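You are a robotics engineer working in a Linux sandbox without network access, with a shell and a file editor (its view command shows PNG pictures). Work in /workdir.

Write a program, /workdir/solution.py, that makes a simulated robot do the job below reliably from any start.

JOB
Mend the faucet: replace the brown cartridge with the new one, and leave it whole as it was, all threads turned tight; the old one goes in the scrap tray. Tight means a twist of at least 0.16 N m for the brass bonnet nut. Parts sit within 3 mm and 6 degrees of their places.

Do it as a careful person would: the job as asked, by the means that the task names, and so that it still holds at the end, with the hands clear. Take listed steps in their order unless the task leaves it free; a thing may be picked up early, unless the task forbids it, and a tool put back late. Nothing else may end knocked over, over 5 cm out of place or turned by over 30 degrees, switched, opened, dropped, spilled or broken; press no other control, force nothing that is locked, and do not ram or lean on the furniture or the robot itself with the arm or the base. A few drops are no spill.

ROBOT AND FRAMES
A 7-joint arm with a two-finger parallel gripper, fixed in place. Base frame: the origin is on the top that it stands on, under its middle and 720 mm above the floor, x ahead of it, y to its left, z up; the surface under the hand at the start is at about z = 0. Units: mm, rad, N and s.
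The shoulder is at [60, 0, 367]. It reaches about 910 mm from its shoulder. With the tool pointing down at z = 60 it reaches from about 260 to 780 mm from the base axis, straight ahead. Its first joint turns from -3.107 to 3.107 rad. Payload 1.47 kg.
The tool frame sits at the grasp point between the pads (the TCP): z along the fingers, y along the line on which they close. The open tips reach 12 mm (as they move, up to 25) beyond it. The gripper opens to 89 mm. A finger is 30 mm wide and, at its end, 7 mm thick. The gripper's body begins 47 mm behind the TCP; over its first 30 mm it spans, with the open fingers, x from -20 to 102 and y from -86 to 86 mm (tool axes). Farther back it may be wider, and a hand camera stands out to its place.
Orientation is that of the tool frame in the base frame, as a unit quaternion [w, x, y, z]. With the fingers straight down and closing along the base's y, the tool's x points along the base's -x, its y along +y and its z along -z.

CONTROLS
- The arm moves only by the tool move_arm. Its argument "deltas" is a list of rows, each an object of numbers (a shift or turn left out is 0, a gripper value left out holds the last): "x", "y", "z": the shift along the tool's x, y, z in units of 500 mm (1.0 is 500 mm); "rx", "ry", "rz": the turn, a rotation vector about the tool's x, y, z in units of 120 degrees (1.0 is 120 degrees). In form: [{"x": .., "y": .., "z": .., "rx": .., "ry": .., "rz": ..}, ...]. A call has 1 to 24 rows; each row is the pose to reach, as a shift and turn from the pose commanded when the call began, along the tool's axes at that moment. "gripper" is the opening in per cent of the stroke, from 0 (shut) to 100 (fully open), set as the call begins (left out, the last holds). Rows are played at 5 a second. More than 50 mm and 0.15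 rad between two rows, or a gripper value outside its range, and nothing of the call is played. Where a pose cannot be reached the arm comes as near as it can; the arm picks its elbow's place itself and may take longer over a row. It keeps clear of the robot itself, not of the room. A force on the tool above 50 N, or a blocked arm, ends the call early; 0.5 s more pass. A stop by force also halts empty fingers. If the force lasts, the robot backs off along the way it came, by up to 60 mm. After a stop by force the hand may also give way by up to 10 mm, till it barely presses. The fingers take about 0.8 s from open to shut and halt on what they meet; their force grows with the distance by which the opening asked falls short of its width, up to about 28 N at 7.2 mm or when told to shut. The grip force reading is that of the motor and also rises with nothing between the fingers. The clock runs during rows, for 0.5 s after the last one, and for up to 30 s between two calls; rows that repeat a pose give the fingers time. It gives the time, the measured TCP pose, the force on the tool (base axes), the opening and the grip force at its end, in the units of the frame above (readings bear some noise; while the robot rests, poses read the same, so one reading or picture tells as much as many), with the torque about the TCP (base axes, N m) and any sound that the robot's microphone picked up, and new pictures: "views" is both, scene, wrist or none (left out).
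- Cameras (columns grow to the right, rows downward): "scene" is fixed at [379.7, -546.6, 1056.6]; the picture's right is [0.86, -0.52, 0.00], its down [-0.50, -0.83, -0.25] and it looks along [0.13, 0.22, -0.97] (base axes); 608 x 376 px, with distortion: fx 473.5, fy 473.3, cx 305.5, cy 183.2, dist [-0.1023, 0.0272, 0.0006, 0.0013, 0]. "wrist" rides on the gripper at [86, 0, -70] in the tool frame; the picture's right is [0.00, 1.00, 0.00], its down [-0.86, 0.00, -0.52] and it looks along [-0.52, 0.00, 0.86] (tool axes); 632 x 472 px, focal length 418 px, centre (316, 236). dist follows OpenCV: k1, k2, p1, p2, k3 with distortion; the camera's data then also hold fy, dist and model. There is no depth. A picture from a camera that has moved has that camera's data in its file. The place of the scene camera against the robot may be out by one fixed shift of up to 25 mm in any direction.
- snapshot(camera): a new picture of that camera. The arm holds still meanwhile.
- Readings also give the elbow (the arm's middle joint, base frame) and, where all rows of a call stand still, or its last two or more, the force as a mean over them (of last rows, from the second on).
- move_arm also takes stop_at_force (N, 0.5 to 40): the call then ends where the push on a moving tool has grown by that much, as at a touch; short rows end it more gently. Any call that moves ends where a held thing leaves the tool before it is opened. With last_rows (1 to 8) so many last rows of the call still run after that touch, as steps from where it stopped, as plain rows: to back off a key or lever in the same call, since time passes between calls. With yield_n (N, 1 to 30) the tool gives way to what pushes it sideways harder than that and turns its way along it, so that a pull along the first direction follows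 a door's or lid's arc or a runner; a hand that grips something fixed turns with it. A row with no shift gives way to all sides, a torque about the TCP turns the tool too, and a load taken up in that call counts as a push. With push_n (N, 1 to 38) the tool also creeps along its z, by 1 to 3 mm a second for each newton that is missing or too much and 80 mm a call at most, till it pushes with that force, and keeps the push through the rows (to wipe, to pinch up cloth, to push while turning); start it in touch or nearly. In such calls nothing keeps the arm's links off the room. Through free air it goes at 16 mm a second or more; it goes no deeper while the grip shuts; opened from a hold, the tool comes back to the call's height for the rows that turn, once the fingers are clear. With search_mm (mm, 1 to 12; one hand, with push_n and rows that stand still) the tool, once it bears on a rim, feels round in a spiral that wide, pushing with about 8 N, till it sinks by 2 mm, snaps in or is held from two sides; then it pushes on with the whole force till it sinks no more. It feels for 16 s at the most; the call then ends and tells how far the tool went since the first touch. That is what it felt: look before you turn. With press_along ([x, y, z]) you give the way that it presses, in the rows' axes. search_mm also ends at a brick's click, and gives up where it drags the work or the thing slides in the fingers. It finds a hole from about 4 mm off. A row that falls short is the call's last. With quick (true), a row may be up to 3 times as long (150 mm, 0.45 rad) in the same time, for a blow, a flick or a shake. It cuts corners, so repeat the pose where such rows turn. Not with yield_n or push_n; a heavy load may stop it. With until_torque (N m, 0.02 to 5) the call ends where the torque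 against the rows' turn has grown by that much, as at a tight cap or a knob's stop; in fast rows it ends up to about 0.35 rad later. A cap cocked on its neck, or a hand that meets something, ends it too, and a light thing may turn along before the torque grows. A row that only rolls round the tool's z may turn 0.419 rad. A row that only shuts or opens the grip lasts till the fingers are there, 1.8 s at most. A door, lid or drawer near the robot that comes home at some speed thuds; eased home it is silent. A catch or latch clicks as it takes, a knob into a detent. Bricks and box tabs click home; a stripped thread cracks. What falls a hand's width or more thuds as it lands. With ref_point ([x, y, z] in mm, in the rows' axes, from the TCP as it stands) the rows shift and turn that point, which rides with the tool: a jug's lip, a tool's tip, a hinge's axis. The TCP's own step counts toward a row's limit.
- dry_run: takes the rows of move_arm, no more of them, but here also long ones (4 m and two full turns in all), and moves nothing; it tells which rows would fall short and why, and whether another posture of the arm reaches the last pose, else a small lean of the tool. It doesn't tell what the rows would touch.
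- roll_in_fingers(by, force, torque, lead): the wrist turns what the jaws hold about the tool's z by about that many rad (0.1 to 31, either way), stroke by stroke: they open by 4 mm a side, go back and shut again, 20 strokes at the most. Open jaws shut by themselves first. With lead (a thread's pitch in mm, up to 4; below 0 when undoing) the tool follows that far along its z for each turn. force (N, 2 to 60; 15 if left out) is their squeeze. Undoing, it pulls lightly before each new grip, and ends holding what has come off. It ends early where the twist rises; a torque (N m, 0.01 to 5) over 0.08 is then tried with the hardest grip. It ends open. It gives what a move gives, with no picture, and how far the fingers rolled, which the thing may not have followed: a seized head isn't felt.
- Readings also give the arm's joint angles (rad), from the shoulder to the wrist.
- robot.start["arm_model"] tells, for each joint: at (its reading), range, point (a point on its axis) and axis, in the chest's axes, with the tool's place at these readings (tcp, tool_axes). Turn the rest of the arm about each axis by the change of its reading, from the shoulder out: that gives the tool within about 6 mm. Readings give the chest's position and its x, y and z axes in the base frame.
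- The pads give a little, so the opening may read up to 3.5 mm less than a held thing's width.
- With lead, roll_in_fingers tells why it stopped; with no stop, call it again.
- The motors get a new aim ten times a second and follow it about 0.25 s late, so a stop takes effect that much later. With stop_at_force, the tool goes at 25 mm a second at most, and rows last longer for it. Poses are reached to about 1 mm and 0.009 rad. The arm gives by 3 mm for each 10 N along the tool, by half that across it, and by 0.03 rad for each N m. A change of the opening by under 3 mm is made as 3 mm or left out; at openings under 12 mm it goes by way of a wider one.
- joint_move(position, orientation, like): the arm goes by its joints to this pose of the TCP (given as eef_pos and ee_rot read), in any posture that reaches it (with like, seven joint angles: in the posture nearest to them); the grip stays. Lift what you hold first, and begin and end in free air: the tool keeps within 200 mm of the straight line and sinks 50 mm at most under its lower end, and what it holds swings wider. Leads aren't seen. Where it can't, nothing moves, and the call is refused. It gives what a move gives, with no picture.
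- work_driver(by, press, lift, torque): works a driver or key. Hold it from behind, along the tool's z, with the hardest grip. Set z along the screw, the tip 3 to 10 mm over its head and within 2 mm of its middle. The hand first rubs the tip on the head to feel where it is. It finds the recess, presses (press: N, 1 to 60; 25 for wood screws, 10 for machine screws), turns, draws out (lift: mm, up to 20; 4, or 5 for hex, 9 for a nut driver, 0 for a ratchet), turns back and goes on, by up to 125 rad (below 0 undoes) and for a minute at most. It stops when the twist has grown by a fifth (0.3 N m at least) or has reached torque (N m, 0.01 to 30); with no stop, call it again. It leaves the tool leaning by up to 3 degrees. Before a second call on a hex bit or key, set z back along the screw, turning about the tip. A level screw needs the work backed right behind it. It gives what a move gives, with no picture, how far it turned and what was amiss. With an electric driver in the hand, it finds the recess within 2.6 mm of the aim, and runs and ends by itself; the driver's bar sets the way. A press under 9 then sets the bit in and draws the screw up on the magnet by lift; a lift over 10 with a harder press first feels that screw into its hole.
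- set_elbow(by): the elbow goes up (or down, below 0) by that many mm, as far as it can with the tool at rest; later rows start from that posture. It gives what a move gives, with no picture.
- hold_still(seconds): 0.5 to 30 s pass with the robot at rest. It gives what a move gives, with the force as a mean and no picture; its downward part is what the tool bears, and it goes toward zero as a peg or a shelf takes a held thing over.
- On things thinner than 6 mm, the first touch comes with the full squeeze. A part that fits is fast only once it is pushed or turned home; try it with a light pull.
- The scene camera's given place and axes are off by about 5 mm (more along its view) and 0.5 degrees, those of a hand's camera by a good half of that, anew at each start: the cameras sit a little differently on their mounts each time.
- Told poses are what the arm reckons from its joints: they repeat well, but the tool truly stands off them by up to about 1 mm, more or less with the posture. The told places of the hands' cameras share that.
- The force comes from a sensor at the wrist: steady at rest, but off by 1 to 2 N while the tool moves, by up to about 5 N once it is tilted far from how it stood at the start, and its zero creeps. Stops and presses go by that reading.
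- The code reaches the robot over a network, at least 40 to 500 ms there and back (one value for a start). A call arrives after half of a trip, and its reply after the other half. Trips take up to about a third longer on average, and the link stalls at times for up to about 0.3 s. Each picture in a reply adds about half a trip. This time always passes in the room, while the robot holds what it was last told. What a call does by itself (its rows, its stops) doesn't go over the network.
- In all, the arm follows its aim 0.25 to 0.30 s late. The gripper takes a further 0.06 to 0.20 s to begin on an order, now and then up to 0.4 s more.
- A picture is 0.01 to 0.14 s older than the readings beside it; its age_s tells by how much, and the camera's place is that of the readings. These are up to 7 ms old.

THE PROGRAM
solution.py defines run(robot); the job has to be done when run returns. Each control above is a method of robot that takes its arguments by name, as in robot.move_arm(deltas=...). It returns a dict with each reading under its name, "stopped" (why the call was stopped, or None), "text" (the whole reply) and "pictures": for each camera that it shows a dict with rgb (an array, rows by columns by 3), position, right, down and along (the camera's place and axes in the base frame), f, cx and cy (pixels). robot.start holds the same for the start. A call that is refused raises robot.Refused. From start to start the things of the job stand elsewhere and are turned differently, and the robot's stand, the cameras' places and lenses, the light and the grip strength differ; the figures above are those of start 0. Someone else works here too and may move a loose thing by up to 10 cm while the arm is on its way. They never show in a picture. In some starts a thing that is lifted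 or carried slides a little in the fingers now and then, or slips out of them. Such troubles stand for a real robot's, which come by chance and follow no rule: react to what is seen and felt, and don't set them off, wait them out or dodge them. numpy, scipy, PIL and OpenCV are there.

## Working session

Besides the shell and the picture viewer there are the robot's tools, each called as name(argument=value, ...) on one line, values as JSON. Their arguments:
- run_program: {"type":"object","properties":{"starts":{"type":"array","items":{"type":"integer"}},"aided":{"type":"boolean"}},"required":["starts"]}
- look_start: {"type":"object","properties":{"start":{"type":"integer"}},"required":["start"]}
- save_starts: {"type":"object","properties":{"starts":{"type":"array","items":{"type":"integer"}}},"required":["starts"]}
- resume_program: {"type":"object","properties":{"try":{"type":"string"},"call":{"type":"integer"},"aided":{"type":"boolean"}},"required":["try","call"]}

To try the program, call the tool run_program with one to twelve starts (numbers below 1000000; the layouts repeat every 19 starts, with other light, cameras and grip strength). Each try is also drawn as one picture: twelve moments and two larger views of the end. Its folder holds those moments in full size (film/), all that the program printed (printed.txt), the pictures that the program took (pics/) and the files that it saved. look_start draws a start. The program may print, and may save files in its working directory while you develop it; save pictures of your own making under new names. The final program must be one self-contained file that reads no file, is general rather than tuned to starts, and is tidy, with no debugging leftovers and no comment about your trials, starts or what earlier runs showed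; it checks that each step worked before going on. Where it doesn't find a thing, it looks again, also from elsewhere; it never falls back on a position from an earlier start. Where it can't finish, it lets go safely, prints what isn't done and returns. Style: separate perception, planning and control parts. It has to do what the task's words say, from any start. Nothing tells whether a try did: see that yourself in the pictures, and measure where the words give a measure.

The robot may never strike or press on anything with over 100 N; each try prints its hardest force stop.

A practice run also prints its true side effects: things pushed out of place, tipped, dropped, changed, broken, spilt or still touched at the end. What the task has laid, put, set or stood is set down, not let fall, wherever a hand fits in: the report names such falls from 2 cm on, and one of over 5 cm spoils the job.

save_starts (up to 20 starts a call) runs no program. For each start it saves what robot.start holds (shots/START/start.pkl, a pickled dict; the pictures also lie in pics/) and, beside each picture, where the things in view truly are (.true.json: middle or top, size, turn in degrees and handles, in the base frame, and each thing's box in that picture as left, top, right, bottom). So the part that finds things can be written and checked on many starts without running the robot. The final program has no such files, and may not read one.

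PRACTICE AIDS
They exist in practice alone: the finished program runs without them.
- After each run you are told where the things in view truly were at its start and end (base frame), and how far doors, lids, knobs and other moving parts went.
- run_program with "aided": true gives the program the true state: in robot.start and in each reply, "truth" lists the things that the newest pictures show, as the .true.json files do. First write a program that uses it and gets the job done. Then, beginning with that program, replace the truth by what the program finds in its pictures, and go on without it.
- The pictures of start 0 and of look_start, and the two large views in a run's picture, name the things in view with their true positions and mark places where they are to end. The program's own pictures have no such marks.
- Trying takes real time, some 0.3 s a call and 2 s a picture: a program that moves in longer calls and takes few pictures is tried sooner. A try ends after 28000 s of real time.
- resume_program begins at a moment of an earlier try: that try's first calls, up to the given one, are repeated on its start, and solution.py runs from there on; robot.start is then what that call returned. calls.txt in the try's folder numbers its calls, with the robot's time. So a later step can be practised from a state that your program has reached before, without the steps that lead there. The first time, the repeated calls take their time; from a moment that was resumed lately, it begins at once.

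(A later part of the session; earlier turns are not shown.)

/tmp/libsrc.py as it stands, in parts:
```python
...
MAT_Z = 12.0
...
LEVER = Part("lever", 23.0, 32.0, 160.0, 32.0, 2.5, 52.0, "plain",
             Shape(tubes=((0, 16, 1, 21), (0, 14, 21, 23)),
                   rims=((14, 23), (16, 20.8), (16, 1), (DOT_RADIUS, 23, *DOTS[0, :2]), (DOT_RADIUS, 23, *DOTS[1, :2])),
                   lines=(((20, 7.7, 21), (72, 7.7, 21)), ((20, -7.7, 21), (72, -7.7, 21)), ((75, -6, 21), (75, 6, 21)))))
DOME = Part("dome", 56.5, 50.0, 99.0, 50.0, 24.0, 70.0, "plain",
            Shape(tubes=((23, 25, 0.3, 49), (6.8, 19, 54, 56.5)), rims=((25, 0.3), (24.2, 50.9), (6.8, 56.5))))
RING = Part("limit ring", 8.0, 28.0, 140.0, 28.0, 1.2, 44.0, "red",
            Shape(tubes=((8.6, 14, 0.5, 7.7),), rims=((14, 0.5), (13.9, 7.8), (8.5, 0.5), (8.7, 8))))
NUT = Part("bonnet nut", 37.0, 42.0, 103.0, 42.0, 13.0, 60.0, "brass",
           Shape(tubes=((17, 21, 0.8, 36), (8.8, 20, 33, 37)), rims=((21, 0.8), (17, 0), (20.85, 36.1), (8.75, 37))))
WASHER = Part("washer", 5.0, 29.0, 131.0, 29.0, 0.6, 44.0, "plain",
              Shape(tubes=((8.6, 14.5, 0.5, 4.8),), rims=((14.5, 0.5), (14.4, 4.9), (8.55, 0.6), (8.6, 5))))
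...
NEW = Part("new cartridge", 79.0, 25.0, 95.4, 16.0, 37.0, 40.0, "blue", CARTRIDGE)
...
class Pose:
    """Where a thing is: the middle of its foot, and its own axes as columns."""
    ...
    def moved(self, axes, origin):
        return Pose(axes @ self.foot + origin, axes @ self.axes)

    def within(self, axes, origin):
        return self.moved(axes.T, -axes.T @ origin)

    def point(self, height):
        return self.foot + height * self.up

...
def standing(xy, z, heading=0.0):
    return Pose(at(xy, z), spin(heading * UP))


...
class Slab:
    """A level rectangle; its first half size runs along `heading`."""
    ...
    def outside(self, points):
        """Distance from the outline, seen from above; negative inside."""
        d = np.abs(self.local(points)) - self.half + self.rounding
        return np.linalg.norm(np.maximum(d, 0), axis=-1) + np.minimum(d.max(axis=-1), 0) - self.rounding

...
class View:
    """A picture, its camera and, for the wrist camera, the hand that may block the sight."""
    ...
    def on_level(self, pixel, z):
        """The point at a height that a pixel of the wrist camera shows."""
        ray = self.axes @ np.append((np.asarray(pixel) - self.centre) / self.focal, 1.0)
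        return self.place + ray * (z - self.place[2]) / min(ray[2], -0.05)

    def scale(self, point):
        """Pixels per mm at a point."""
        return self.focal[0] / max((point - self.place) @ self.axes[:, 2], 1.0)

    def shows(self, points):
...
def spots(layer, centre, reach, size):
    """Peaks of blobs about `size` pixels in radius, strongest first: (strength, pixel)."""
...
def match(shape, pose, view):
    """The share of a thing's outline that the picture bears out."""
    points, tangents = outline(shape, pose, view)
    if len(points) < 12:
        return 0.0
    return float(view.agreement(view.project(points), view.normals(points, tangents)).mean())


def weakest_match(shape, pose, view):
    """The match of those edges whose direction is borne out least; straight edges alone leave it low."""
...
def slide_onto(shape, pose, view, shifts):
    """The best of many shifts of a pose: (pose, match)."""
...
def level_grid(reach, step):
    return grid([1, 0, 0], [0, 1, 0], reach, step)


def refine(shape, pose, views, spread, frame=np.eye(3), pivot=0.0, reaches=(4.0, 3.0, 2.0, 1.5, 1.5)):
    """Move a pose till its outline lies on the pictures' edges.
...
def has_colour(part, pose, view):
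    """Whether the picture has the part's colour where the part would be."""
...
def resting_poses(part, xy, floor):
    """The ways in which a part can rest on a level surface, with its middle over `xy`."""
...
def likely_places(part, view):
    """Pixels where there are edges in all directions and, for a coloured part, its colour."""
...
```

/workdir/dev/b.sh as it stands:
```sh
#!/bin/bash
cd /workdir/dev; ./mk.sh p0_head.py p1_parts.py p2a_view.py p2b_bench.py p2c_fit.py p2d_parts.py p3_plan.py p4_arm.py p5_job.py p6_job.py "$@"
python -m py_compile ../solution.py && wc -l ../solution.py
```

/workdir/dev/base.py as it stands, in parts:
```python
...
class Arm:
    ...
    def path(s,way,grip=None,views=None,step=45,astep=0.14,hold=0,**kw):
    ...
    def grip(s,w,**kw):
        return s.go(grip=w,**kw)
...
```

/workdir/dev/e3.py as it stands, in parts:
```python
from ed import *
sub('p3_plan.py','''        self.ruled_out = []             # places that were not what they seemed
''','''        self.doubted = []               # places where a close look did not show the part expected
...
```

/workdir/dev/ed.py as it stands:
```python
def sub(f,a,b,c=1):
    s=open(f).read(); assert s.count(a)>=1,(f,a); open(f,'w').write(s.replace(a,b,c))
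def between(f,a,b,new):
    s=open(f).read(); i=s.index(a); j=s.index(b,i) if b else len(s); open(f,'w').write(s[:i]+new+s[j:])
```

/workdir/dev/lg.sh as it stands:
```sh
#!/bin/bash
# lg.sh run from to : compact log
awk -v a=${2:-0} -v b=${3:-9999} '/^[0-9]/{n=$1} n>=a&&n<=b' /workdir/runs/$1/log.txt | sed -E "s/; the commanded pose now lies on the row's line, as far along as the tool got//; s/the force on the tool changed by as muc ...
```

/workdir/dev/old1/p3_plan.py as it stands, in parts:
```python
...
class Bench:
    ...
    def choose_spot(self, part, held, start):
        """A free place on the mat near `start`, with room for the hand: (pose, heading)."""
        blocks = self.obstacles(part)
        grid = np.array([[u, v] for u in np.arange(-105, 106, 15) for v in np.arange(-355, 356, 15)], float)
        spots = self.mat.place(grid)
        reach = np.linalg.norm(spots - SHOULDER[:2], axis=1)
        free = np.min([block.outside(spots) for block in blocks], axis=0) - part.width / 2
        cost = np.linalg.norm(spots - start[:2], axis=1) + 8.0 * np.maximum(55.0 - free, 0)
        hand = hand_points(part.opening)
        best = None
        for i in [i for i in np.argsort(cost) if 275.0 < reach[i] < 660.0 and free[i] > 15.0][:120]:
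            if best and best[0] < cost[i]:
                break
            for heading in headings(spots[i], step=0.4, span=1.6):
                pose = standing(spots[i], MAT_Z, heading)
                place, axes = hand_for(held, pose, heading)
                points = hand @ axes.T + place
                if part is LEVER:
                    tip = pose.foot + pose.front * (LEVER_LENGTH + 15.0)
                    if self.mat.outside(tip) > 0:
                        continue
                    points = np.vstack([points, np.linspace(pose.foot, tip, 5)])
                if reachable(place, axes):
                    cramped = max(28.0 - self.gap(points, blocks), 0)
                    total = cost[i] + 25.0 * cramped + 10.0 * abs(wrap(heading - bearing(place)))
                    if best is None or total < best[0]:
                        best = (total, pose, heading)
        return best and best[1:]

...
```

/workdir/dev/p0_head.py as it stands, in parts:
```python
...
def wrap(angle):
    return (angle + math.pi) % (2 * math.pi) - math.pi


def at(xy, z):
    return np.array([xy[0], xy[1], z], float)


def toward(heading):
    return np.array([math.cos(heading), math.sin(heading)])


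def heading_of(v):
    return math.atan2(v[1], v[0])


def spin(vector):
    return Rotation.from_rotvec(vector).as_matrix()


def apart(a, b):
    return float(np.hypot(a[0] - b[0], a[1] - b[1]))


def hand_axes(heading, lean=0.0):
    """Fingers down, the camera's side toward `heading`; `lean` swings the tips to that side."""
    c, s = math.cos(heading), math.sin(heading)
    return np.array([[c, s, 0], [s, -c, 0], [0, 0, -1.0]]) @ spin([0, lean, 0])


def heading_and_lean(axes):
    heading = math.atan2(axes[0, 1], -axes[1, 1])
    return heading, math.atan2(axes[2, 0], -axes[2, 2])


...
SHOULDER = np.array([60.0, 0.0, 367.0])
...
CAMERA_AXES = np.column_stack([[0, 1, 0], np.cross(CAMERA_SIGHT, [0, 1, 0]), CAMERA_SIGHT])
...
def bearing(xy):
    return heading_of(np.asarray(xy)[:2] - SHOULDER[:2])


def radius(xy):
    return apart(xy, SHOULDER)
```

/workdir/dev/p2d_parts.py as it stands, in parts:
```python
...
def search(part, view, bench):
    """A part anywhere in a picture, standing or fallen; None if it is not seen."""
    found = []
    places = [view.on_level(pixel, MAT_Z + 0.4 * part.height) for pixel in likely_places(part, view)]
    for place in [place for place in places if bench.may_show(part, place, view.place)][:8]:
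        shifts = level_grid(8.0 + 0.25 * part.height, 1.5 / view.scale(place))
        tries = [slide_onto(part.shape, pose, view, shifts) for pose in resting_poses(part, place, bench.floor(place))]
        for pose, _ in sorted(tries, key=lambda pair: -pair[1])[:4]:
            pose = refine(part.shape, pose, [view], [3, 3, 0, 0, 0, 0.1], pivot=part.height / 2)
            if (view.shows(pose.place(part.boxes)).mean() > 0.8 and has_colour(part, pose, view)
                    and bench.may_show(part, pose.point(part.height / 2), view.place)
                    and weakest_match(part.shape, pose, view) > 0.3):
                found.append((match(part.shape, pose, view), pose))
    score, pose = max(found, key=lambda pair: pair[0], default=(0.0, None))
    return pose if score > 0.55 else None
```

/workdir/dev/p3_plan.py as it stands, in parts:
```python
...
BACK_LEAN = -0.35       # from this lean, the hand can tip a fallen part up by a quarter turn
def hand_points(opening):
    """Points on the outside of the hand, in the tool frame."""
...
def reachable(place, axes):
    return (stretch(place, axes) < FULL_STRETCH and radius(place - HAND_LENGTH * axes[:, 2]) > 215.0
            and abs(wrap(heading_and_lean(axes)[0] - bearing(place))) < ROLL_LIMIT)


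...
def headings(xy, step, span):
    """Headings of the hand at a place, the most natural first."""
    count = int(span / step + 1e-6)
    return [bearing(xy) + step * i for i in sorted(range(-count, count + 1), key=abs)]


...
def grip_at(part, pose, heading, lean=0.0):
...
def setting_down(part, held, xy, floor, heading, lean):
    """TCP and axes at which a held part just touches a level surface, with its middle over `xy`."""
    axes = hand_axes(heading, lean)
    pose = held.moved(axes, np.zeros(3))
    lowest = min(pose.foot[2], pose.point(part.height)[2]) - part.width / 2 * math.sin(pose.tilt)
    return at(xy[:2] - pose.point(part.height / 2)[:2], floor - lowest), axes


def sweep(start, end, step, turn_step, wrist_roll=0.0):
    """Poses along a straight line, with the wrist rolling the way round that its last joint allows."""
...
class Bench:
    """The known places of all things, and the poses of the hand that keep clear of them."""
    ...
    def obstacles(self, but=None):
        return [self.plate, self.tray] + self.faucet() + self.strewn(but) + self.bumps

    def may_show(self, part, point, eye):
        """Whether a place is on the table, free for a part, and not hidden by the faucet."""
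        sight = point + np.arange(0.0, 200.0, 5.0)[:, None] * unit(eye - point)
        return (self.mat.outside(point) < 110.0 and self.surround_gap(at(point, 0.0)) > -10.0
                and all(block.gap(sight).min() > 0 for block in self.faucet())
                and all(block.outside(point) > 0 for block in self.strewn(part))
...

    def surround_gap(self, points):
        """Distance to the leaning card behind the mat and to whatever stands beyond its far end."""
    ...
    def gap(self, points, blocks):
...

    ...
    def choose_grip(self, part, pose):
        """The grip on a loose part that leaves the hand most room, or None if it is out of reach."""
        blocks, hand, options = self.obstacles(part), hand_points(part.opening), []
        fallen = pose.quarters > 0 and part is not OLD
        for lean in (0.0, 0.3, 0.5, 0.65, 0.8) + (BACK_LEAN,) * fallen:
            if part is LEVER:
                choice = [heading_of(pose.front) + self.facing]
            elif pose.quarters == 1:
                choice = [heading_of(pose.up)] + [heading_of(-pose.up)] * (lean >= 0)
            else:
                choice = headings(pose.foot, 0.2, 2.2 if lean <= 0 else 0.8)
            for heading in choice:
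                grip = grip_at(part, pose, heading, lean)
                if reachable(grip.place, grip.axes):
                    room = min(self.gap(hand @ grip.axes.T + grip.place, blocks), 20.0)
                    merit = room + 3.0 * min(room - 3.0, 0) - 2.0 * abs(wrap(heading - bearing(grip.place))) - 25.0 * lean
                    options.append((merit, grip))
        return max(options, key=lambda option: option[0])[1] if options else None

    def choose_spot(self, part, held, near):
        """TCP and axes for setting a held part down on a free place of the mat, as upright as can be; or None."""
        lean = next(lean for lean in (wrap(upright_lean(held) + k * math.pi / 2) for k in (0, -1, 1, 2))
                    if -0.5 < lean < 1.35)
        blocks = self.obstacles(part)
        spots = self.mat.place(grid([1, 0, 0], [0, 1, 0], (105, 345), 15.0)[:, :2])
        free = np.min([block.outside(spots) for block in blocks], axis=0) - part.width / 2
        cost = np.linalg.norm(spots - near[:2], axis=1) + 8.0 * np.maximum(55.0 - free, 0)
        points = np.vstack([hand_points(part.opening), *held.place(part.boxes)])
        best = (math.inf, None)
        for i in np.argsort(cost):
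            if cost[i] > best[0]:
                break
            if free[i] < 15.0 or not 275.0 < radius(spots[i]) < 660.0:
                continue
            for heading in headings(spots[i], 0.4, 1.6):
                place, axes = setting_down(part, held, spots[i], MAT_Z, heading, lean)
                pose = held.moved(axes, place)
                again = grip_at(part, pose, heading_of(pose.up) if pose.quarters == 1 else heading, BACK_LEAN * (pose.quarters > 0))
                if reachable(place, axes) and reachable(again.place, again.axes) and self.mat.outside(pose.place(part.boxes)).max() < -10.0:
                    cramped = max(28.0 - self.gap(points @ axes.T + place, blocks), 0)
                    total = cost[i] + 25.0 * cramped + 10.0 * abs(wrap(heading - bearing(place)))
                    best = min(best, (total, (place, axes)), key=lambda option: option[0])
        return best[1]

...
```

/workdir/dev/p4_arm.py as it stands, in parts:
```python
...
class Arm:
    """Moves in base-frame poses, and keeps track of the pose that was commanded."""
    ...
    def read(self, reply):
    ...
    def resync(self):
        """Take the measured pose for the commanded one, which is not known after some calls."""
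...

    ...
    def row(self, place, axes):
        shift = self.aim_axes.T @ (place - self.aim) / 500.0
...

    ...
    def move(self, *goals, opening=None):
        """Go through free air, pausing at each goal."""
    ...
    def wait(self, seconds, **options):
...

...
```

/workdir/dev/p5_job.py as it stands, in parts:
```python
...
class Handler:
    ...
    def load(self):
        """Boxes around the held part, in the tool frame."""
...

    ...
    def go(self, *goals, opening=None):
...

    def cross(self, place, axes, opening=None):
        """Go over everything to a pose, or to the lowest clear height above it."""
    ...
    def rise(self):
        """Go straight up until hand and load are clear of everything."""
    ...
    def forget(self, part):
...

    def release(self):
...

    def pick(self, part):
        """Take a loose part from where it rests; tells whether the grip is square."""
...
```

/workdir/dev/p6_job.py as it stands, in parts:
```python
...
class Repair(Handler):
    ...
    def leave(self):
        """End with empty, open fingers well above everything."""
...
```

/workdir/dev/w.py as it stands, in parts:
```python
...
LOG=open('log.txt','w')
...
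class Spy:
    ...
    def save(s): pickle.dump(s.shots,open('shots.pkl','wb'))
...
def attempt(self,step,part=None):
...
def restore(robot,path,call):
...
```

```bash
cd /workdir/dev && cat > off.py <<'E'
"""offline helpers: S = module of the built solution without spy"""
import subprocess,pickle,cv2,numpy as np,math,types,sys
src=''.join(open(f'/workdir/dev/{f}.py').read() for f in 'p0_head p1_parts p2a_view p2b_bench p2c_fit p2d_parts p3_plan p4_arm p5_job p6_job'.split())
S=types.ModuleType('S'); sys.modules['S']=S; exec(compile(src,'S','exec'),S.__dict__)
np.set_printoptions(precision=2,suppress=True,linewidth=200)
P={p.name:p for p in(S.LEVER,S.DOME,S.RING,S.NUT,S.WASHER,S.OLD,S.NEW)}
def bench(run,call):
    d=pickle.load(open(f'/workdir/runs/{run}/states.pkl','rb'))[call][2]
    b=S.Bench(*(S.Slab(**d['slabs'][k]) for k in('mat','plate','tray'))); b.stack=[P[n] for n in d['stack']]; b.loose={P[n]:S.Pose(**v) for n,v in d['loose'].items()}
    b.axis_on_plate,b.stem_on_plate,b.facing=d['axis_on_plate'],S.Pose(**d['stem']),d['facing']; return b,d
_c={}
def shots(run):
    if run not in _c: _c[run]=pickle.load(open(f'/workdir/runs/{run}/shots.pkl','rb'))
    return _c[run]
def view(run,i,mounting):
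    s=shots(run)[i]; pic=dict(s['pictures']['wrist']); pic['rgb']=cv2.imdecode(pic['rgb'],1)
    told=S.View(pic); axes=told.axes@S.CAMERA_AXES.T; place=told.place-axes@S.CAMERA_PLACE
    return S.View(pic,(place,axes,float(s['width'])),mounting)
E
cat > t30.py <<'E'
from off import *
run='021_start16'; b,d=bench(run,129); b.loose.pop(S.NEW); part=S.NEW
for i in (44,46,47,48,49,51):
    v=view(run,i,d['mounting'])
    places=[v.on_level(px,S.MAT_Z+0.4*part.height) for px in S.likely_places(part,v)]
    near=[(k,p) for k,p in enumerate(places) if S.apart(p,[280,-495])<45]
    print(i,[(k,p[:2],b.may_show(part,p,v.place),b.floor(p)) for k,p in near])
    for k,place in near[:1]:
      for floor in (0,12):
        shifts=S.level_grid(8+.25*part.height,1.5/v.scale(place))
        tries=[S.slide_onto(part.shape,pose,v,shifts) for pose in S.resting_poses(part,place,floor)]
        for pose,s0 in sorted(tries,key=lambda p:-p[1])[:2]:
            pose=S.refine(part.shape,pose,[v],[3,3,0,0,0,.1],pivot=part.height/2)
            print('   ',floor,pose.point(39.5),pose.up,round(s0,2),round(S.match(part.shape,pose,v),2),round(S.weakest_match(part.shape,pose,v),2),S.has_colour(part,pose,v),v.shows(pose.place(part.boxes)).mean(),b.may_show(part,pose.point(39.5),v.place),round(b.surround_gap(S.at(pose.point(39.5),0)),1))
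E
python t30.py
```

```text
44 [(0, array([ 287.8 , -489.34]), True, 0.0)]
    0 [ 289.1  -484.67   12.5 ] [0.64 0.77 0.  ] 0.66 0.67 0.19 True 0.912 True 4.9
    0 [ 276.27 -500.26   39.5 ] [0. 0. 1.] 0.51 0.51 0.44 True 1.0 True 22.8
    12 [ 288.64 -485.37   24.5 ] [0.64 0.76 0.  ] 0.68 0.65 0.06 True 0.896 True 5.6
    12 [ 275.95 -500.8    51.5 ] [0. 0. 1.] 0.51 0.49 0.43 True 1.0 True 23.4
46 [(0, array([ 276.23, -512.53]), True, 12.0), (1, array([ 273.74, -498.53]), True, 12.0)]
    0 [ 276.76 -500.39   39.5 ] [0. 0. 1.] 0.37 0.32 0.23 True 0.784 True 22.6
    0 [ 288.15 -479.75   12.5 ] [0.64 0.77 0.  ] 0.28 0.66 0.32 True 0.464 True 2.1
    12 [ 287.79 -483.83   24.5 ] [0.63 0.78 0.  ] 0.46 0.68 0.31 True 0.464 True 5.1
    12 [ 271.   -511.27   51.5 ] [0. 0. 1.] 0.36 0.35 0.27 True 0.936 True 33.3
47 [(0, array([ 287.97, -488.32]), True, 0.0)]
    0 [ 285.11 -483.38   12.5 ] [0.61 0.79 0.  ] 0.51 0.52 -0.11 True 0.712 True 6.4
    0 [ 285.01 -483.42   12.5 ] [0.62 0.79 0.  ] 0.4 0.53 -0.11 True 0.712 True 6.5
    12 [ 287.08 -484.59   24.5 ] [0.62 0.79 0.  ] 0.53 0.56 -0.22 True 0.712 True 6.0
    12 [ 287.06 -484.58   24.5 ] [0.62 0.78 0.  ] 0.41 0.56 -0.22 True 0.712 True 6.0
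48 [(0, array([ 285.25, -485.12]), True, 0.0)]
    0 [ 289.66 -488.54   12.5 ] [0.67 0.74 0.  ] 0.49 0.55 0.01 True 1.0 True 7.1
    0 [ 289.67 -488.54   12.5 ] [0.67 0.74 0.  ] 0.42 0.55 0.01 True 1.0 True 7.1
    12 [ 289.12 -485.95   24.5 ] [0.67 0.75 0.  ] 0.48 0.57 0.19 True 1.0 True 5.7
    12 [ 289.11 -485.96   24.5 ] [0.67 0.75 0.  ] 0.42 0.57 0.19 True 1.0 True 5.7
49 [(0, array([ 284.43, -489.08]), True, 0.0)]
    0 [ 293.29 -484.61   12.5 ] [0.67 0.75 0.  ] 0.54 0.61 0.3 True 1.0 True 2.3
    0 [ 293.29 -484.6    12.5 ] [0.67 0.75 0.  ] 0.49 0.61 0.3 True 1.0 True 2.3
    12 [ 289.32 -485.79   24.5 ] [0.66 0.75 0.  ] 0.56 0.65 0.4 True 1.0 True 5.5
    12 [ 289.32 -485.8    24.5 ] [0.67 0.75 0.  ] 0.48 0.65 0.4 True 1.0 True 5.5
51 [(0, array([ 286.23, -488.9 ]), True, 0.0), (1, array([ 278.12, -499.26]), True, 12.0)]
    0 [ 288.54 -484.85   12.5 ] [0.64 0.76 0.  ] 0.59 0.57 0.18 True 1.0 True 5.3
    0 [ 275.96 -500.1    39.5 ] [0. 0. 1.] 0.53 0.5 0.44 True 1.0 True 22.9
    12 [ 288.41 -485.23   24.5 ] [0.64 0.76 0.  ] 0.58 0.59 0.41 True 1.0 True 5.6
    12 [ 275.92 -500.2    51.5 ] [0. 0. 1.] 0.51 0.49 0.44 True 1.0 True 23.0
```

```bash
cd /workdir/dev && python - <<'E'
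from ed import *
sub('p3_plan.py', """                    merit = room + 3.0 * min(room - 3.0, 0) - 2.0 * abs(wrap(heading - bearing(grip.place))) - 25.0 * lean
                    options.append((merit, grip))""",
"""                    merit = room + 3.0 * min(room - 3.0, 0) - 2.0 * abs(wrap(heading - bearing(grip.place))) - 25.0 * abs(lean)
                    options.append((merit + 50.0 * (lean < 0 and room > 4.0), grip))""")
between('p3_plan.py', "        points = np.vstack([hand_points(part.opening), *held.place(part.boxes)])", "        return best[1]",
"""        hand = hand_points(part.opening)
        best = (math.inf, None)
        for i in np.argsort(cost):
            if cost[i] > best[0]:
                break
            if free[i] < 15.0 or not 275.0 < radius(spots[i]) < 660.0:
                continue
            for heading in headings(spots[i], 0.4, 2.0 if lean > 0.9 else 1.6):
                place, axes = setting_down(part, held, spots[i], MAT_Z, heading, lean)
                pose = held.moved(axes, place)
                again = grip_at(part, pose, heading_of(pose.up) if pose.quarters == 1 else heading, BACK_LEAN * (pose.quarters > 0))
                if reachable(place, axes) and reachable(again.place, again.axes) and self.mat.outside(pose.place(part.boxes)).max() < -10.0:
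                    points = np.vstack([hand @ axes.T + place, hand @ again.axes.T + again.place, *pose.place(part.boxes)])
                    room = self.gap(points, blocks)
                    total = cost[i] + 25.0 * max(28.0 - room, 0) + 10.0 * abs(wrap(heading - bearing(place)))
                    if room > 5.0 and total < best[0]:
                        best = (total, (place, axes))
""")
sub('p3_plan.py',"headings(spots[i], 0.4, 2.0 if lean > 0.9 else 1.6)","headings(spots[i], 0.4, 1.6)")
sub('p2d_parts.py',"and weakest_match(part.shape, pose, view) > 0.3):","and (part is NEW or weakest_match(part.shape, pose, view) > 0.3)):")
E
cat t20.py | head -60
```

```text
from lib import *
import json,time,sys
def true_bench(n):
    T={}
    for f in glob.glob(f'/workdir/shots/{n}/pics/*.true.json'):
        for t in json.load(open(f))['things']: T.setdefault(t['name'],t)
    S=pickle.load(open(f'/workdir/shots/{n}/start.pkl','rb'))
    mat=find_mat([View(S['pictures']['scene'])])
    t=T['scrap tray']; tray=Slab(np.array(t.get('centre',t.get('top'))[:2]),math.radians(t['yaw']),TRAY_HALF,TRAY_RIM_Z)
    b=Bench(mat,Slab(np.array(T['chrome dome cover']['centre'][:2]),math.radians(T['faucet body']['yaw']-90),PLATE_HALF,PLATE_Z),tray)
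    if 'new cartridge' in T: b.loose[NEW]=standing(T['new cartridge']['centre'],12)
    b.choose_facing(); return b
if __name__=='__main__':
  ims=[]
  for n in range(19):
    try: b=true_bench(n)
    except KeyError as e: print(n,'missing',e); continue
    out=[f"{n} r{radius(b.axis):.0f} face{wrap(b.work_heading-bearing(b.axis)):.2f} vp{[viewpoint(b.mat.place([0,a])) is not None for a in(-260,0,260)]}"]
    t0=time.time()
    for part in (LEVER,DOME,RING,NUT,WASHER,OLD):
        g=grip_at(part,b.seat(part),b.work_heading); held=b.seat(part).within(g.axes,g.place); b.stack.remove(part)
        if not reachable(g.place,g.axes): out.append('UNREACH')
        r=b.choose_tray_spot(held) if part is OLD else b.choose_spot(part,held,g.place)
        if r is None: out.append(part.name+' NONE'); continue
        b.loose[part]=held.moved(r[1],r[0]); h,l=heading_and_lean(r[1])
        out.append(f"{part.name[:3]} d{apart(r[0],b.axis):.0f} h{wrap(h-bearing(r[0])):.1f}"+(f" l{l:.2f}" if abs(l)>.01 else ''))
    if NEW in b.loose:
        g=b.choose_grip(NEW,b.loose[NEW]); out.append(f"NEW r{radius(b.loose[NEW].foot):.0f} "+('None' if g is None else f"l{heading_and_lean(g.axes)[1]:.2f} room{b.gap(hand_points(40)@g.axes.T+g.place,b.obstacles(NEW)):.0f}"))
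        if g and not g.square:
            held=b.loose[NEW].within(g.axes,g.place); r=b.choose_spot(NEW,held,g.place); b.loose[NEW]=held.moved(r[1],r[0]); g=b.choose_grip(NEW,b.loose[NEW]); out.append(f"re r{radius(g.place):.0f} {g.square} room{b.gap(hand_points(40)@g.axes.T+g.place,b.obstacles(NEW)):.0f}")
    rooms=[]
    im=np.full((420,900,3),255,np.uint8)
    def px(p): l=b.mat.local(p); return (int(450+l[1]),int(200+l[0]))
    for sl in [b.mat]+b.obstacles():
        pts=slabpts(sl); 
        if sl.rounding: 
            G=grid([1,0,0],[0,1,0],sl.half,1.)[:,:2]; P=sl.place(G); P=P[sl.outside(P)<0]
            for p in P[::3]: cv2.circle(im,px(p),1,(120,120,220),-1)
        else:
            for p in pts: cv2.circle(im,px(p),1,(0,0,0),-1)
    cv2.line(im,px(SHOULDER),px(b.axis),(200,0,0)); ims.append(im)
    for part in (NEW,WASHER,NUT,RING,DOME,LEVER):
        if part in b.loose:
            g=b.choose_grip(part,b.loose[part]); rooms.append(f"{b.gap(hand_points(part.opening)@g.axes.T+g.place,b.obstacles(part)):.0f}{'' if g.square else '!'}"); b.loose.pop(part); b.stack.append(part)
    print(' | '.join(out),rooms,f"{time.time()-t0:.1f}s",flush=True)
  sheet(ims,4,'/tmp/a.png',scale=.45)
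```

```bash
cd /workdir/dev && cat > t31.py <<'E'
from off import *
import glob,os,time,collections
rng=np.random.default_rng(int(sys.argv[1]) if len(sys.argv)>1 else 0)
runs=sorted(os.path.basename(os.path.dirname(f)) for p in('017','018','019','021') for f in glob.glob(f'/workdir/runs/{p}_*/states.pkl'))
tally=collections.Counter()
for run in runs:
    st=pickle.load(open(f'/workdir/runs/{run}/states.pkl','rb'))
    call=[k for k,v in st.items() if v[:2]==('install','new cartridge')][0]
    out=[]
    for part,q in ((S.NEW,1),)*5+((S.DOME,1),(S.NUT,1),(S.DOME,2),(S.NUT,2)):
        b,d=bench(run,call); b.loose.pop(part)
        while True:
            xy=b.mat.place([rng.uniform(-130,130),rng.uniform(-380,380)])
            axes=S.spin(rng.uniform(0,6.28)*S.UP)@S.spin([0,q*math.pi/2,0])
            pose=S.Pose(S.at(xy,12+(part.width if q==1 else part.height)/2)-axes[:,2]*part.height/2,axes)
            if S.radius(xy)<700 and min(k.gap(pose.place(part.boxes).reshape(-1,3)).min() for k in b.obstacles())>3: break
        b.loose[part]=pose; s=''; t=time.time()
        for i in range(8):
            g=b.choose_grip(part,b.loose[part])
            if g is None: s+='G!'; break
            room=b.gap(S.hand_points(part.opening)@g.axes.T+g.place,b.obstacles(part))
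            if room<2: s+=f'(room{room:.0f})'
            if g.square: s+='ok'; break
            held=b.loose[part].within(g.axes,g.place); b.loose.pop(part)
            r=b.choose_spot(part,held,g.place)
            if r is None: s+='S!'; break
            b.loose[part]=held.moved(r[1],r[0]); s+=str(b.loose[part].quarters)
            if b.loose[part].quarters==0: b.loose[part]=S.standing(b.loose[part].foot,12)
        out.append(f'{part.name[:3]}{q}:{s}'); tally[part.name[:3]+str(q),s.endswith('ok')]+=1
    print(run,' '.join(out),f'{time.time()-t:.1f}s',flush=True)
print(tally)
E
time python t31.py
```

```text
019_start10 new1:10ok new1:0ok new1:0ok new1:10ok new1:0ok dom1:0ok bon1:10ok dom2:10ok bon2:10ok 0.5s
019_start11 new1:0ok new1:10ok new1:10ok new1:(room-5)0ok new1:10ok dom1:0ok bon1:10ok dom2:10ok bon2:10ok 1.4s
019_start12 new1:(room-1)0ok new1:(room-8)10ok new1:(room-0)10ok new1:0ok new1:0ok dom1:10ok bon1:0ok dom2:10ok bon2:10ok 0.1s
019_start9 new1:10ok new1:(room-1)10ok new1:10ok new1:10ok new1:(room-1)10ok dom1:G! bon1:10ok dom2:10ok bon2:10ok 0.6s
021_start13 new1:10ok new1:(room-3)10ok new1:10ok new1:10ok new1:10ok dom1:0ok bon1:0ok dom2:10ok bon2:10ok 0.1s
021_start14 new1:0ok new1:10ok new1:(room-3)10ok new1:10ok new1:0ok dom1:(room-6)10ok bon1:0ok dom2:10ok bon2:10ok 0.2s
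021_start15 new1:0ok new1:0ok new1:10ok new1:10ok new1:0ok dom1:0ok bon1:0ok dom2:10ok bon2:10ok 0.6s
021_start16 new1:0ok new1:0ok new1:10ok new1:0ok new1:10ok dom1:0ok bon1:0ok dom2:10ok bon2:10ok 0.2s
Counter({('new1', True): 40, ('bon1', True): 8, ('dom2', True): 8, ('bon2', True): 8, ('dom1', True): 7, ('dom1', False): 1})
real	0m20.376s
user	0m19.950s
sys	0m0.096s
```

```bash
cd /workdir/dev && cat > xc.py <<'E'

PATH,CALL='/workdir/runs/021_start16/states.pkl',129
E
cat > x1.py <<'E'
def topple(r,part,lean,up=15.0):
    a,b=r.arm,r.bench
    r.pick(part)
    place,axes=b.choose_spot(part,r.held,a.place)
    xy=r.held.moved(axes,place).point(part.height/2); h=heading_and_lean(axes)[0]
    place,axes=setting_down(part,r.held,xy,MAT_Z+up,h,lean)
    r.cross(place,axes); r.go((place,axes)); r.release(); a.wait(1.0); r.rise()
def run(robot):
    spy=Spy(robot)
    try:
        r=restore(spy,PATH,CALL); a=r.arm; b=r.bench; a.resync()
        r.forget(NEW); r.last_seen[NEW]=np.array([225,-516,12.])
        r.attempt(r.install,NEW)
        r.attempt(r.install,WASHER)
        topple(r,NUT,1.1)
        r.attempt(r.install,NUT)
        r.attempt(r.install,RING)
        topple(r,DOME,1.1)
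        r.attempt(r.install,DOME)
        r.attempt(r.install,LEVER)
        r.leave()
    except Exception: print(traceback.format_exc()[-1200:]); LOG.write(traceback.format_exc())
    finally: spy.save(); LOG.flush()
E
./b.sh w.py xc.py x1.py
```

```text
1883 ../solution.py
```

resume_program(try="021_start16", call=187, aided=true)

```text
start 16: the program ran to its end; ended at 486 s after 46 calls; force stops 0; side effects: fa cartridge is still touched; picture: runs/022_start16/film.png
truly, at the start (base frame, mm): faucet body middle [-5.0, -503.0, 62.0], turned -61.0 degrees; new cartridge middle [410.0, -648.0, 52.0], turned 14.0 degrees; chrome faucet lever middle [-6.0, -504.0, 169.0], turned -61.0 degrees; chrome dome cover middle [20.0, -490.0, 127.0], turned -61.0 degrees; scrap tray top [219.0, -641.0, 16.0], turned -15.0 degrees; leaflet middle [320.0, -345.0, 133.0], turned -45.0 degrees; white guest towel middle [505.0, -39.0, 176.0], its own corners [[419.0, 31.0, 60.0], [574.0, -122.0, 59.0], [592.0, -107.0, 88.0], [436.0, 45.0, 88.0]], 11% lying open
truly, at the end (base frame, mm): faucet body middle [-5.0, -503.0, 62.0], turned -61.0 degrees; new cartridge middle [-90.0, -300.0, 148.0], turned -172.0 degrees; white thrust washer middle [61.0, -631.0, 15.0], turned 0.0 degrees; red limit ring middle [-71.0, -373.0, 16.0], turned -19.0 degrees; chrome faucet lever middle [-161.0, -485.0, 24.0], turned 31.0 degrees; brass bonnet nut middle [21.0, -316.0, 31.0], turned 177.0 degrees; chrome dome cover middle [156.0, -435.0, 40.0], turned 35.0 degrees; brown cartridge middle [218.0, -640.0, 56.0], turned 14.0 degrees; scrap tray top [219.0, -641.0, 16.0], turned -15.0 degrees; faucet parts board middle [98.0, -528.0, 6.0], turned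 -42.0 degrees; leaflet middle [320.0, -345.0, 133.0], turned -45.0 degrees
new cartridge: the arm fell short
new cartridge: the arm fell short
new cartridge: the arm fell short
new cartridge: the arm fell short
new cartridge: the arm fell short
new cartridge: the arm fell short
new cartridge: the arm fell short
new cartridge: the arm fell short
Traceback (most recent call last):
  File "solution.py", line 1873, in run
    r.attempt(r.install,NEW)
    ~~~~~~~~~^^^^^^^^^^^^^^^
  File "solution.py", line 1844, in attempt
    return _attempt(self,step,part)
  File "solution.py", line 1745, in attempt
    raise Mishap("no try worked")
<run_path>.Mishap: no try worked
```

```bash
cd /workdir/dev; ./lg.sh 022_start16 0 50 260 | grep -v truth
```

```text
1 new cartridge/install.locate.overviews.cross.go move14 t410.8 p[213.8, -480.2, 337] F[0.6, 0.7, 0.8] w40.5 Z[-9.1, 28.3] M[-0.02, 0.11, -0.06] E661 
2 new cartridge/install.locate.overviews snapshot shot 1
 > search(new cartridge) = Pose([257.63 -534.47 24.5 ] h153.7 up[-51.35 25.42 0. ]) [0.9s]
 > choose_grip = Grip([236.39 -523.96 39.8 ] [-0.46 0. ] False) [0.0s]
3 new cartridge/install.pick.cross.go move10 {'gripper': 45.05} t414.6 p[236.8, -522.4, 129] F[0.8, 0.4, 0.3] w40.5 Z[0.2, -0.2] M[-0.05, 0.12, 0] E578 
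4 new cartridge/install.pick snapshot shot 2
 > find_resting(new cartridge, Pose([257.63 -534.47 24.5 ] h153.7 up[-51.35 25.42 0. ])) = Pose([257.46 -534.86 24.5 ] h153.7 up[-51.35 25.43 0. ]) [0.2s]
5 new cartridge/install.pick.close_on.go move2 t416.0 p[236.1, -523.1, 129.1] F[0.9, 0.4, 0.2] w40.5 Z[0.1, -0.1] M[-0.05, 0.14, 0] E578 
6 new cartridge/install.pick.close_on move19 sf5.0 t420.5 p[236.4, -523.2, 39.4] F[0.7, 0.3, 0.3] w40.5 Z[0.1, -0.1] M[-0.04, 0.1, 0] E532 
7 new cartridge/install.pick.close_on move1 {'gripper': 0.0} t421.9 p[236.4, -523.1, 39.5] F[0.6, 0.3, 0.4] w24.3 Z[0.1, -0.1] M[-0.05, 0.1, -0.01] E532 
8 new cartridge/install.pick.close_on snapshot shot 3
 > centre_in_hand(new cartridge, Pose([257.51 -534.26 24.28] h61.1 up[-51.3 25.52 -0. ])) = (Pose([257.81 -534.38 24.28] h61.1 up[-51.3 25.52 -0. ]), 0.74) [0.1s]
9 new cartridge/install.pick.rise move6 t424.1 p[236.5, -523.5, 132.6] F[0.5, -0.2, 0.1] w24.3 Z[0.1, -0.2] M[0.05, 0.08, 0] E579 
 > choose_spot = ([-70.94 -302.57 39.92], [-1.21 -0. ]) [0.3s]
10 new cartridge/install.lay_aside.park.cross.go move10 t427.1 p[-70.5, -301.4, 132.8] F[0.6, 0.3, 0.7] w24.3 Z[0.2, -0.1] M[-0.03, 0.09, -0.01] E662 
11 new cartridge/install.lay_aside.park snapshot shot 4
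 > follow_in_hand(new cartridge, Pose([-62.04 -324.99 117.82] h-170.1 up[-20.04 53.68 0.02])) = (Pose([-62.04 -324.99 117.82] h-170.1 up[-20.04 53.68 0.02]), 0.76) [0.2s]
 > choose_spot = ([-70.94 -302.57 39.92], [-1.21 -0. ]) [0.0s]
12 new cartridge/install.lay_aside.park.set_down move18 sf3.0 t431.7 p[-70.8, -302.2, 47.8] F[1, 0.4, 0] w24.3 Z[0.2, -0.1] M[-0.06, 0.16, 0] E627 
13 new cartridge/install.lay_aside.park.set_down move7 sf3.0 t433.6 p[-70.3, -301.6, 39] F[0.7, 0.5, 0.3] w24.3 Z[0.2, -0.1] M[-0.07, 0.12, 0] E621 ["stopped in row 6: touch"]
14 new cartridge/install.lay_aside.park.set_down.release move3 {'gripper': 45.05} t435.2 p[-70.3, -301.7, 39] F[0.8, 0.6, 0.6] w40.1 Z[0.2, -0.1] M[-0.07, 0.12, 0] E621 
15 new cartridge/install.lay_aside.park.set_down.rise move6 t437.1 p[-69.9, -301.6, 128.7] F[0.8, 0.3, 0.3] w40.1 Z[0.1, -0.1] M[-0.03, 0.12, 0] E661 
16 new cartridge/install.lay_aside.park.set_down snapshot shot 5
 > find_resting(new cartridge, Pose([-62.12 -325.2 24.19] h-159.6 up[-20.18 53.63 0. ])) = Pose([-62.09 -324.81 24.19] h-159.8 up[-19.97 53.71 0. ]) [0.2s]
 > choose_grip = Grip([-72.17 -297.68 42.1 ] [1.93 -0.35] False) [0.0s]
17 new cartridge/install.pick.cross.go move24 {'gripper': 45.05} t442.9 p[-71.6, -297, 132.4] F[1, 0.3, 0.7] w40.1 Z[-9, 16.4] M[-0.01, 0.15, -0.05] E663 
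18 new cartridge/install.pick.cross.go move2 t444.0 p[-71.7, -297, 132.5] F[0.6, 0.4, 0.5] w40.1 Z[-6.9, 18.4] M[-0.02, 0.09, -0.04] E663 
19 new cartridge/install.pick snapshot shot 6
 > find_resting(new cartridge, Pose([-62.09 -324.81 24.19] h-159.8 up[-19.97 53.71 0. ])) = Pose([-61.76 -325.53 24.19] h-159.7 up[-20.09 53.66 0. ]) [0.2s]
20 new cartridge/install.pick.close_on.go move2 t445.4 p[-71.1, -297.7, 132.3] F[0.7, 0.2, 0.6] w40.1 Z[-6.9, 18.4] M[-0.01, 0.11, -0.04] E663 
21 new cartridge/install.pick.close_on move19 sf5.0 t449.8 p[-71.6, -297.6, 41.9] F[0.5, 0.6, 0.9] w40.1 Z[-7, 18.4] M[-0.04, 0.1, -0.03] E619 
22 new cartridge/install.pick.close_on move1 {'gripper': 0.0} t451.1 p[-71.6, -297.6, 41.9] F[0.6, 0.7, 1] w24.3 Z[-7, 18.4] M[-0.04, 0.11, -0.03] E619 
23 new cartridge/install.pick.close_on snapshot shot 7
 > centre_in_hand(new cartridge, Pose([-61.94 -325.69 23.88] h-177.6 up[-20.1 53.66 0.08])) = (Pose([-61.54 -327.13 23.88] h-177.6 up[-20.1 53.66 0.08]), 0.70) [0.1s]
24 new cartridge/install.pick.rise move6 t453.2 p[-71.7, -297.6, 135.2] F[0.9, 0.7, 0] w24.3 Z[-7.1, 18.3] M[-0.06, 0.14, -0.05] E663 
 > choose_spot = ([-88.63 -275.43 42.65], [-0.81 1.22]) [0.0s]
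25 new cartridge/install.lay_aside.park.cross.go move24 t460.1 p[-82.7, -282.1, 147.9] F[0.7, 0.1, 0.4] w24.3 Z[14, 35] M[0.07, 0.06, -0.06] E652 ["out of reach, approached as far as the arm can: row 22 (row 22: the arm would meet the robot's body; short by 1.
!!! MISHAP ('the arm fell short',)
26 new cartridge/recover move6 t462.0 p[-82.7, -282, 147.9] F[0.8, 0, 0.3] w24.3 Z[14, 35] M[0.07, 0.06, -0.06] E652 
 > choose_spot = ([-99.22 -264.9 42.65], [-0.86 1.22]) [0.0s]
27 new cartridge/install.lay_aside.park.cross set_0 {'by': 300.0} t463.0 p[-82.7, -282, 147.9] F[0.8, -0.1, 0.3] w24.3 Z[14, 35] M[0.07, 0.07, -0.07] E652 ['out of reach, approached as far as the arm can: row 1']
28 new cartridge/install.lay_aside.park.cross.go move12 t463.8 p[-82.7, -282, 147.9] F[0.7, 0.1, 0.3] w24.3 Z[14, 35] M[0.06, 0.06, -0.06] E652 ["out of reach, approached as far as the arm can: row 1 (row 1: the arm would meet the robot's body; short by 3.0 mm
!!! MISHAP ('the arm fell short',)
29 new cartridge/recover move6 t465.7 p[-82.7, -282, 147.9] F[0.7, 0, 0.3] w24.3 Z[14, 35] M[0.06, 0.05, -0.06] E652 
 > choose_spot = ([-99.22 -264.9 42.65], [-0.86 1.22]) [0.0s]
30 new cartridge/install.lay_aside.park.cross set_0 {'by': 300.0} t466.6 p[-82.7, -282, 147.9] F[0.7, 0, 0.3] w24.3 Z[14, 35] M[0.07, 0.05, -0.05] E652 ['out of reach, approached as far as the arm can: row 1']
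31 new cartridge/install.lay_aside.park.cross.go move12 t467.5 p[-82.7, -282, 147.9] F[0.8, -0.1, 0.2] w24.3 Z[14, 35] M[0.07, 0.07, -0.07] E652 ["out of reach, approached as far as the arm can: row 1 (row 1: the arm would meet the robot's body; short by 3.0 m
!!! MISHAP ('the arm fell short',)
32 new cartridge/recover move6 t469.3 p[-82.7, -282, 147.9] F[0.8, 0, 0.2] w24.3 Z[14, 35] M[0.06, 0.07, -0.07] E652 
 > choose_spot = ([-99.22 -264.9 42.65], [-0.86 1.22]) [0.0s]
33 new cartridge/install.lay_aside.park.cross set_0 {'by': 300.0} t470.3 p[-82.7, -282, 147.9] F[0.7, 0.1, 0.3] w24.3 Z[14, 35] M[0.06, 0.06, -0.06] E652 ['out of reach, approached as far as the arm can: row 1']
34 new cartridge/install.lay_aside.park.cross.go move12 t471.2 p[-82.7, -282, 147.9] F[0.8, 0, 0.2] w24.3 Z[14, 35] M[0.05, 0.07, -0.06] E652 ["out of reach, approached as far as the arm can: row 1 (row 1: the arm would meet the robot's body; short by 3.0 mm a
!!! MISHAP ('the arm fell short',)
35 new cartridge/recover move6 t473.0 p[-82.7, -282, 147.9] F[0.7, 0.1, 0.2] w24.3 Z[14, 35] M[0.05, 0.06, -0.05] E652 
 > choose_spot = ([-99.22 -264.9 42.65], [-0.86 1.22]) [0.0s]
36 new cartridge/install.lay_aside.park.cross set_0 {'by': 300.0} t474.0 p[-82.7, -282, 147.9] F[0.6, 0, 0.2] w24.3 Z[14, 35] M[0.05, 0.05, -0.05] E652 ['out of reach, approached as far as the arm can: row 1']
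37 new cartridge/install.lay_aside.park.cross.go move12 t474.9 p[-82.7, -282, 147.9] F[0.7, 0, 0.3] w24.3 Z[14, 35] M[0.06, 0.06, -0.06] E652 ["out of reach, approached as far as the arm can: row 1 (row 1: the arm would meet the robot's body; short by 3.0 mm a
!!! MISHAP ('the arm fell short',)
38 new cartridge/recover move6 t476.7 p[-82.7, -282, 147.9] F[0.6, 0, 0.3] w24.3 Z[14, 35] M[0.06, 0.05, -0.05] E652 
 > choose_spot = ([-99.22 -264.9 42.65], [-0.86 1.22]) [0.0s]
39 new cartridge/install.lay_aside.park.cross set_0 {'by': 300.0} t477.7 p[-82.7, -282, 147.9] F[0.7, 0.1, 0.3] w24.3 Z[14, 35] M[0.06, 0.05, -0.05] E652 ['out of reach, approached as far as the arm can: row 1']
40 new cartridge/install.lay_aside.park.cross.go move12 t478.6 p[-82.7, -282, 147.9] F[0.7, 0.1, 0.2] w24.3 Z[14, 35] M[0.05, 0.05, -0.05] E652 ["out of reach, approached as far as the arm can: row 1 (row 1: the arm would meet the robot's body; short by 3.0 mm
!!! MISHAP ('the arm fell short',)
41 new cartridge/recover move6 t480.4 p[-82.7, -282, 147.9] F[0.7, 0.1, 0.3] w24.3 Z[14, 35] M[0.05, 0.06, -0.06] E652 
 > choose_spot = ([-99.22 -264.9 42.65], [-0.86 1.22]) [0.0s]
42 new cartridge/install.lay_aside.park.cross set_0 {'by': 300.0} t481.4 p[-82.7, -282, 147.9] F[0.7, 0, 0.3] w24.3 Z[14, 35] M[0.06, 0.06, -0.06] E652 ['out of reach, approached as far as the arm can: row 1']
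43 new cartridge/install.lay_aside.park.cross.go move12 t482.3 p[-82.7, -282, 147.9] F[0.7, -0.1, 0.2] w24.3 Z[14, 35] M[0.06, 0.06, -0.06] E652 ["out of reach, approached as far as the arm can: row 1 (row 1: the arm would meet the robot's body; short by 3.0 m
!!! MISHAP ('the arm fell short',)
44 new cartridge/recover move6 t484.2 p[-82.7, -282, 147.9] F[0.8, 0.1, 0.2] w24.3 Z[14, 35] M[0.05, 0.07, -0.06] E652 
 > choose_spot = ([-99.22 -264.9 42.65], [-0.86 1.22]) [0.0s]
45 new cartridge/install.lay_aside.park.cross set_0 {'by': 300.0} t485.2 p[-82.7, -282, 147.9] F[0.7, 0, 0.2] w24.3 Z[14, 35] M[0.06, 0.06, -0.06] E652 ['out of reach, approached as far as the arm can: row 1']
46 new cartridge/install.lay_aside.park.cross.go move12 t486.0 p[-82.7, -282, 147.9] F[0.7, 0, 0.3] w24.3 Z[14, 35] M[0.07, 0.05, -0.06] E652 ["out of reach, approached as far as the arm can: row 1 (row 1: the arm would meet the robot's body; short by 3.0 mm a
!!! MISHAP ('the arm fell short',)
!!! MISHAP ('no try worked',)
Traceback (most recent call last):
 File "solution.py", line 1873, in run
 r.attempt(r.install,NEW)
 ~~~~~~~~~^^^^^^^^^^^^^^^
 File "solution.py", line 1844, in attempt
 return _attempt(self,step,part)
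 File "solution.py", line 1745, in attempt
 raise Mishap("no try worked")
<run_path>.Mishap: no try worked
```

View /workdir/runs/022_start16/film.png

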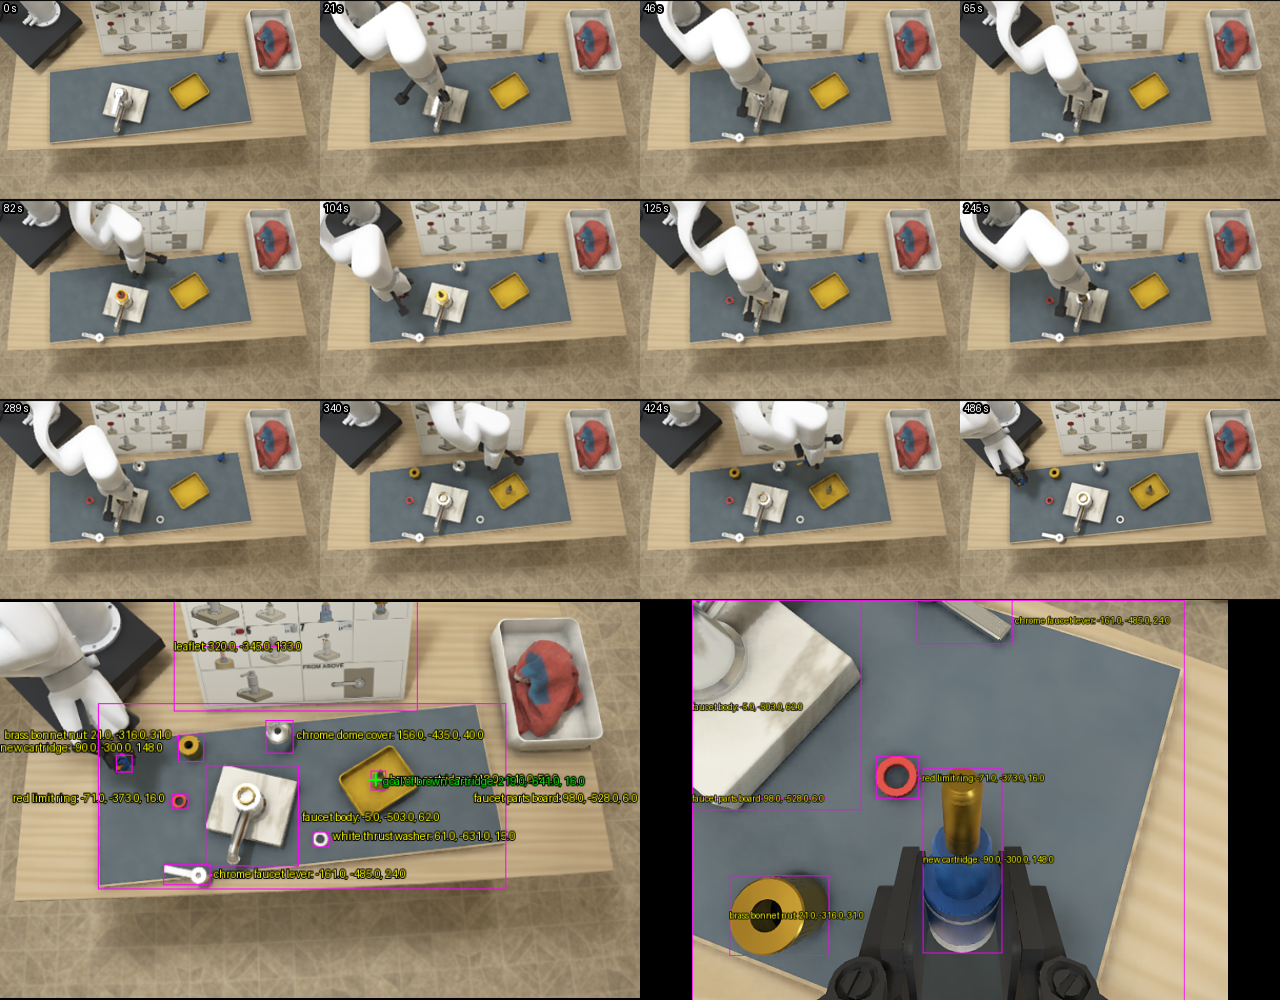

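```bash
cd /workdir/dev && grep "^25 " ../runs/022_start16/log.txt | cut -c150-700; cat > x2.py <<'E'
def run(robot):
    a=Arm(robot); b0=bearing(a.place)
    P=lambda r,z: at(SHOULDER[:2]+r*toward(b0),z)
    print(robot.start['arm_model'])
    a.move((P(450,400),hand_axes(b0)))
    first=True
    for lean in (0.97,-0.6):
        print('lean',lean,'columns rel heading',np.arange(-2.4,2.41,0.4).round(1))
        for r in (280,330,380,430,480,530,580,630,680):
            line=''
            for rel in np.arange(-2.4,2.41,0.4):
                ax=hand_axes(b0+rel,lean)
                path=sweep((a.aim,a.aim_axes),(P(r,150),ax),120.0,0.3,0.0)[1:]+[(P(r,95),ax),(P(r,43),ax)]
                o=robot.dry_run(deltas=[a.row(*p) for p in path])
                t=o['text']
                if first or (lean>0 and r==280 and abs(rel-1.2)<.01): print({k:v for k,v in o.items() if k!='pictures'}); first=False
                c='B' if "robot's body" in t else 'x' if 'short' in t and 'no row' not in t.lower() else '.'
                line+=' '+c+('+' if reachable(P(r,43),ax) else '-')
            print(r,line)
E
./b.sh x2.py
```

```text
0.06] E652 ["out of reach, approached as far as the arm can: row 22 (row 22: the arm would meet the robot's body; short by 1.0 mm and 0.14 rad)"]
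1795 ../solution.py
```

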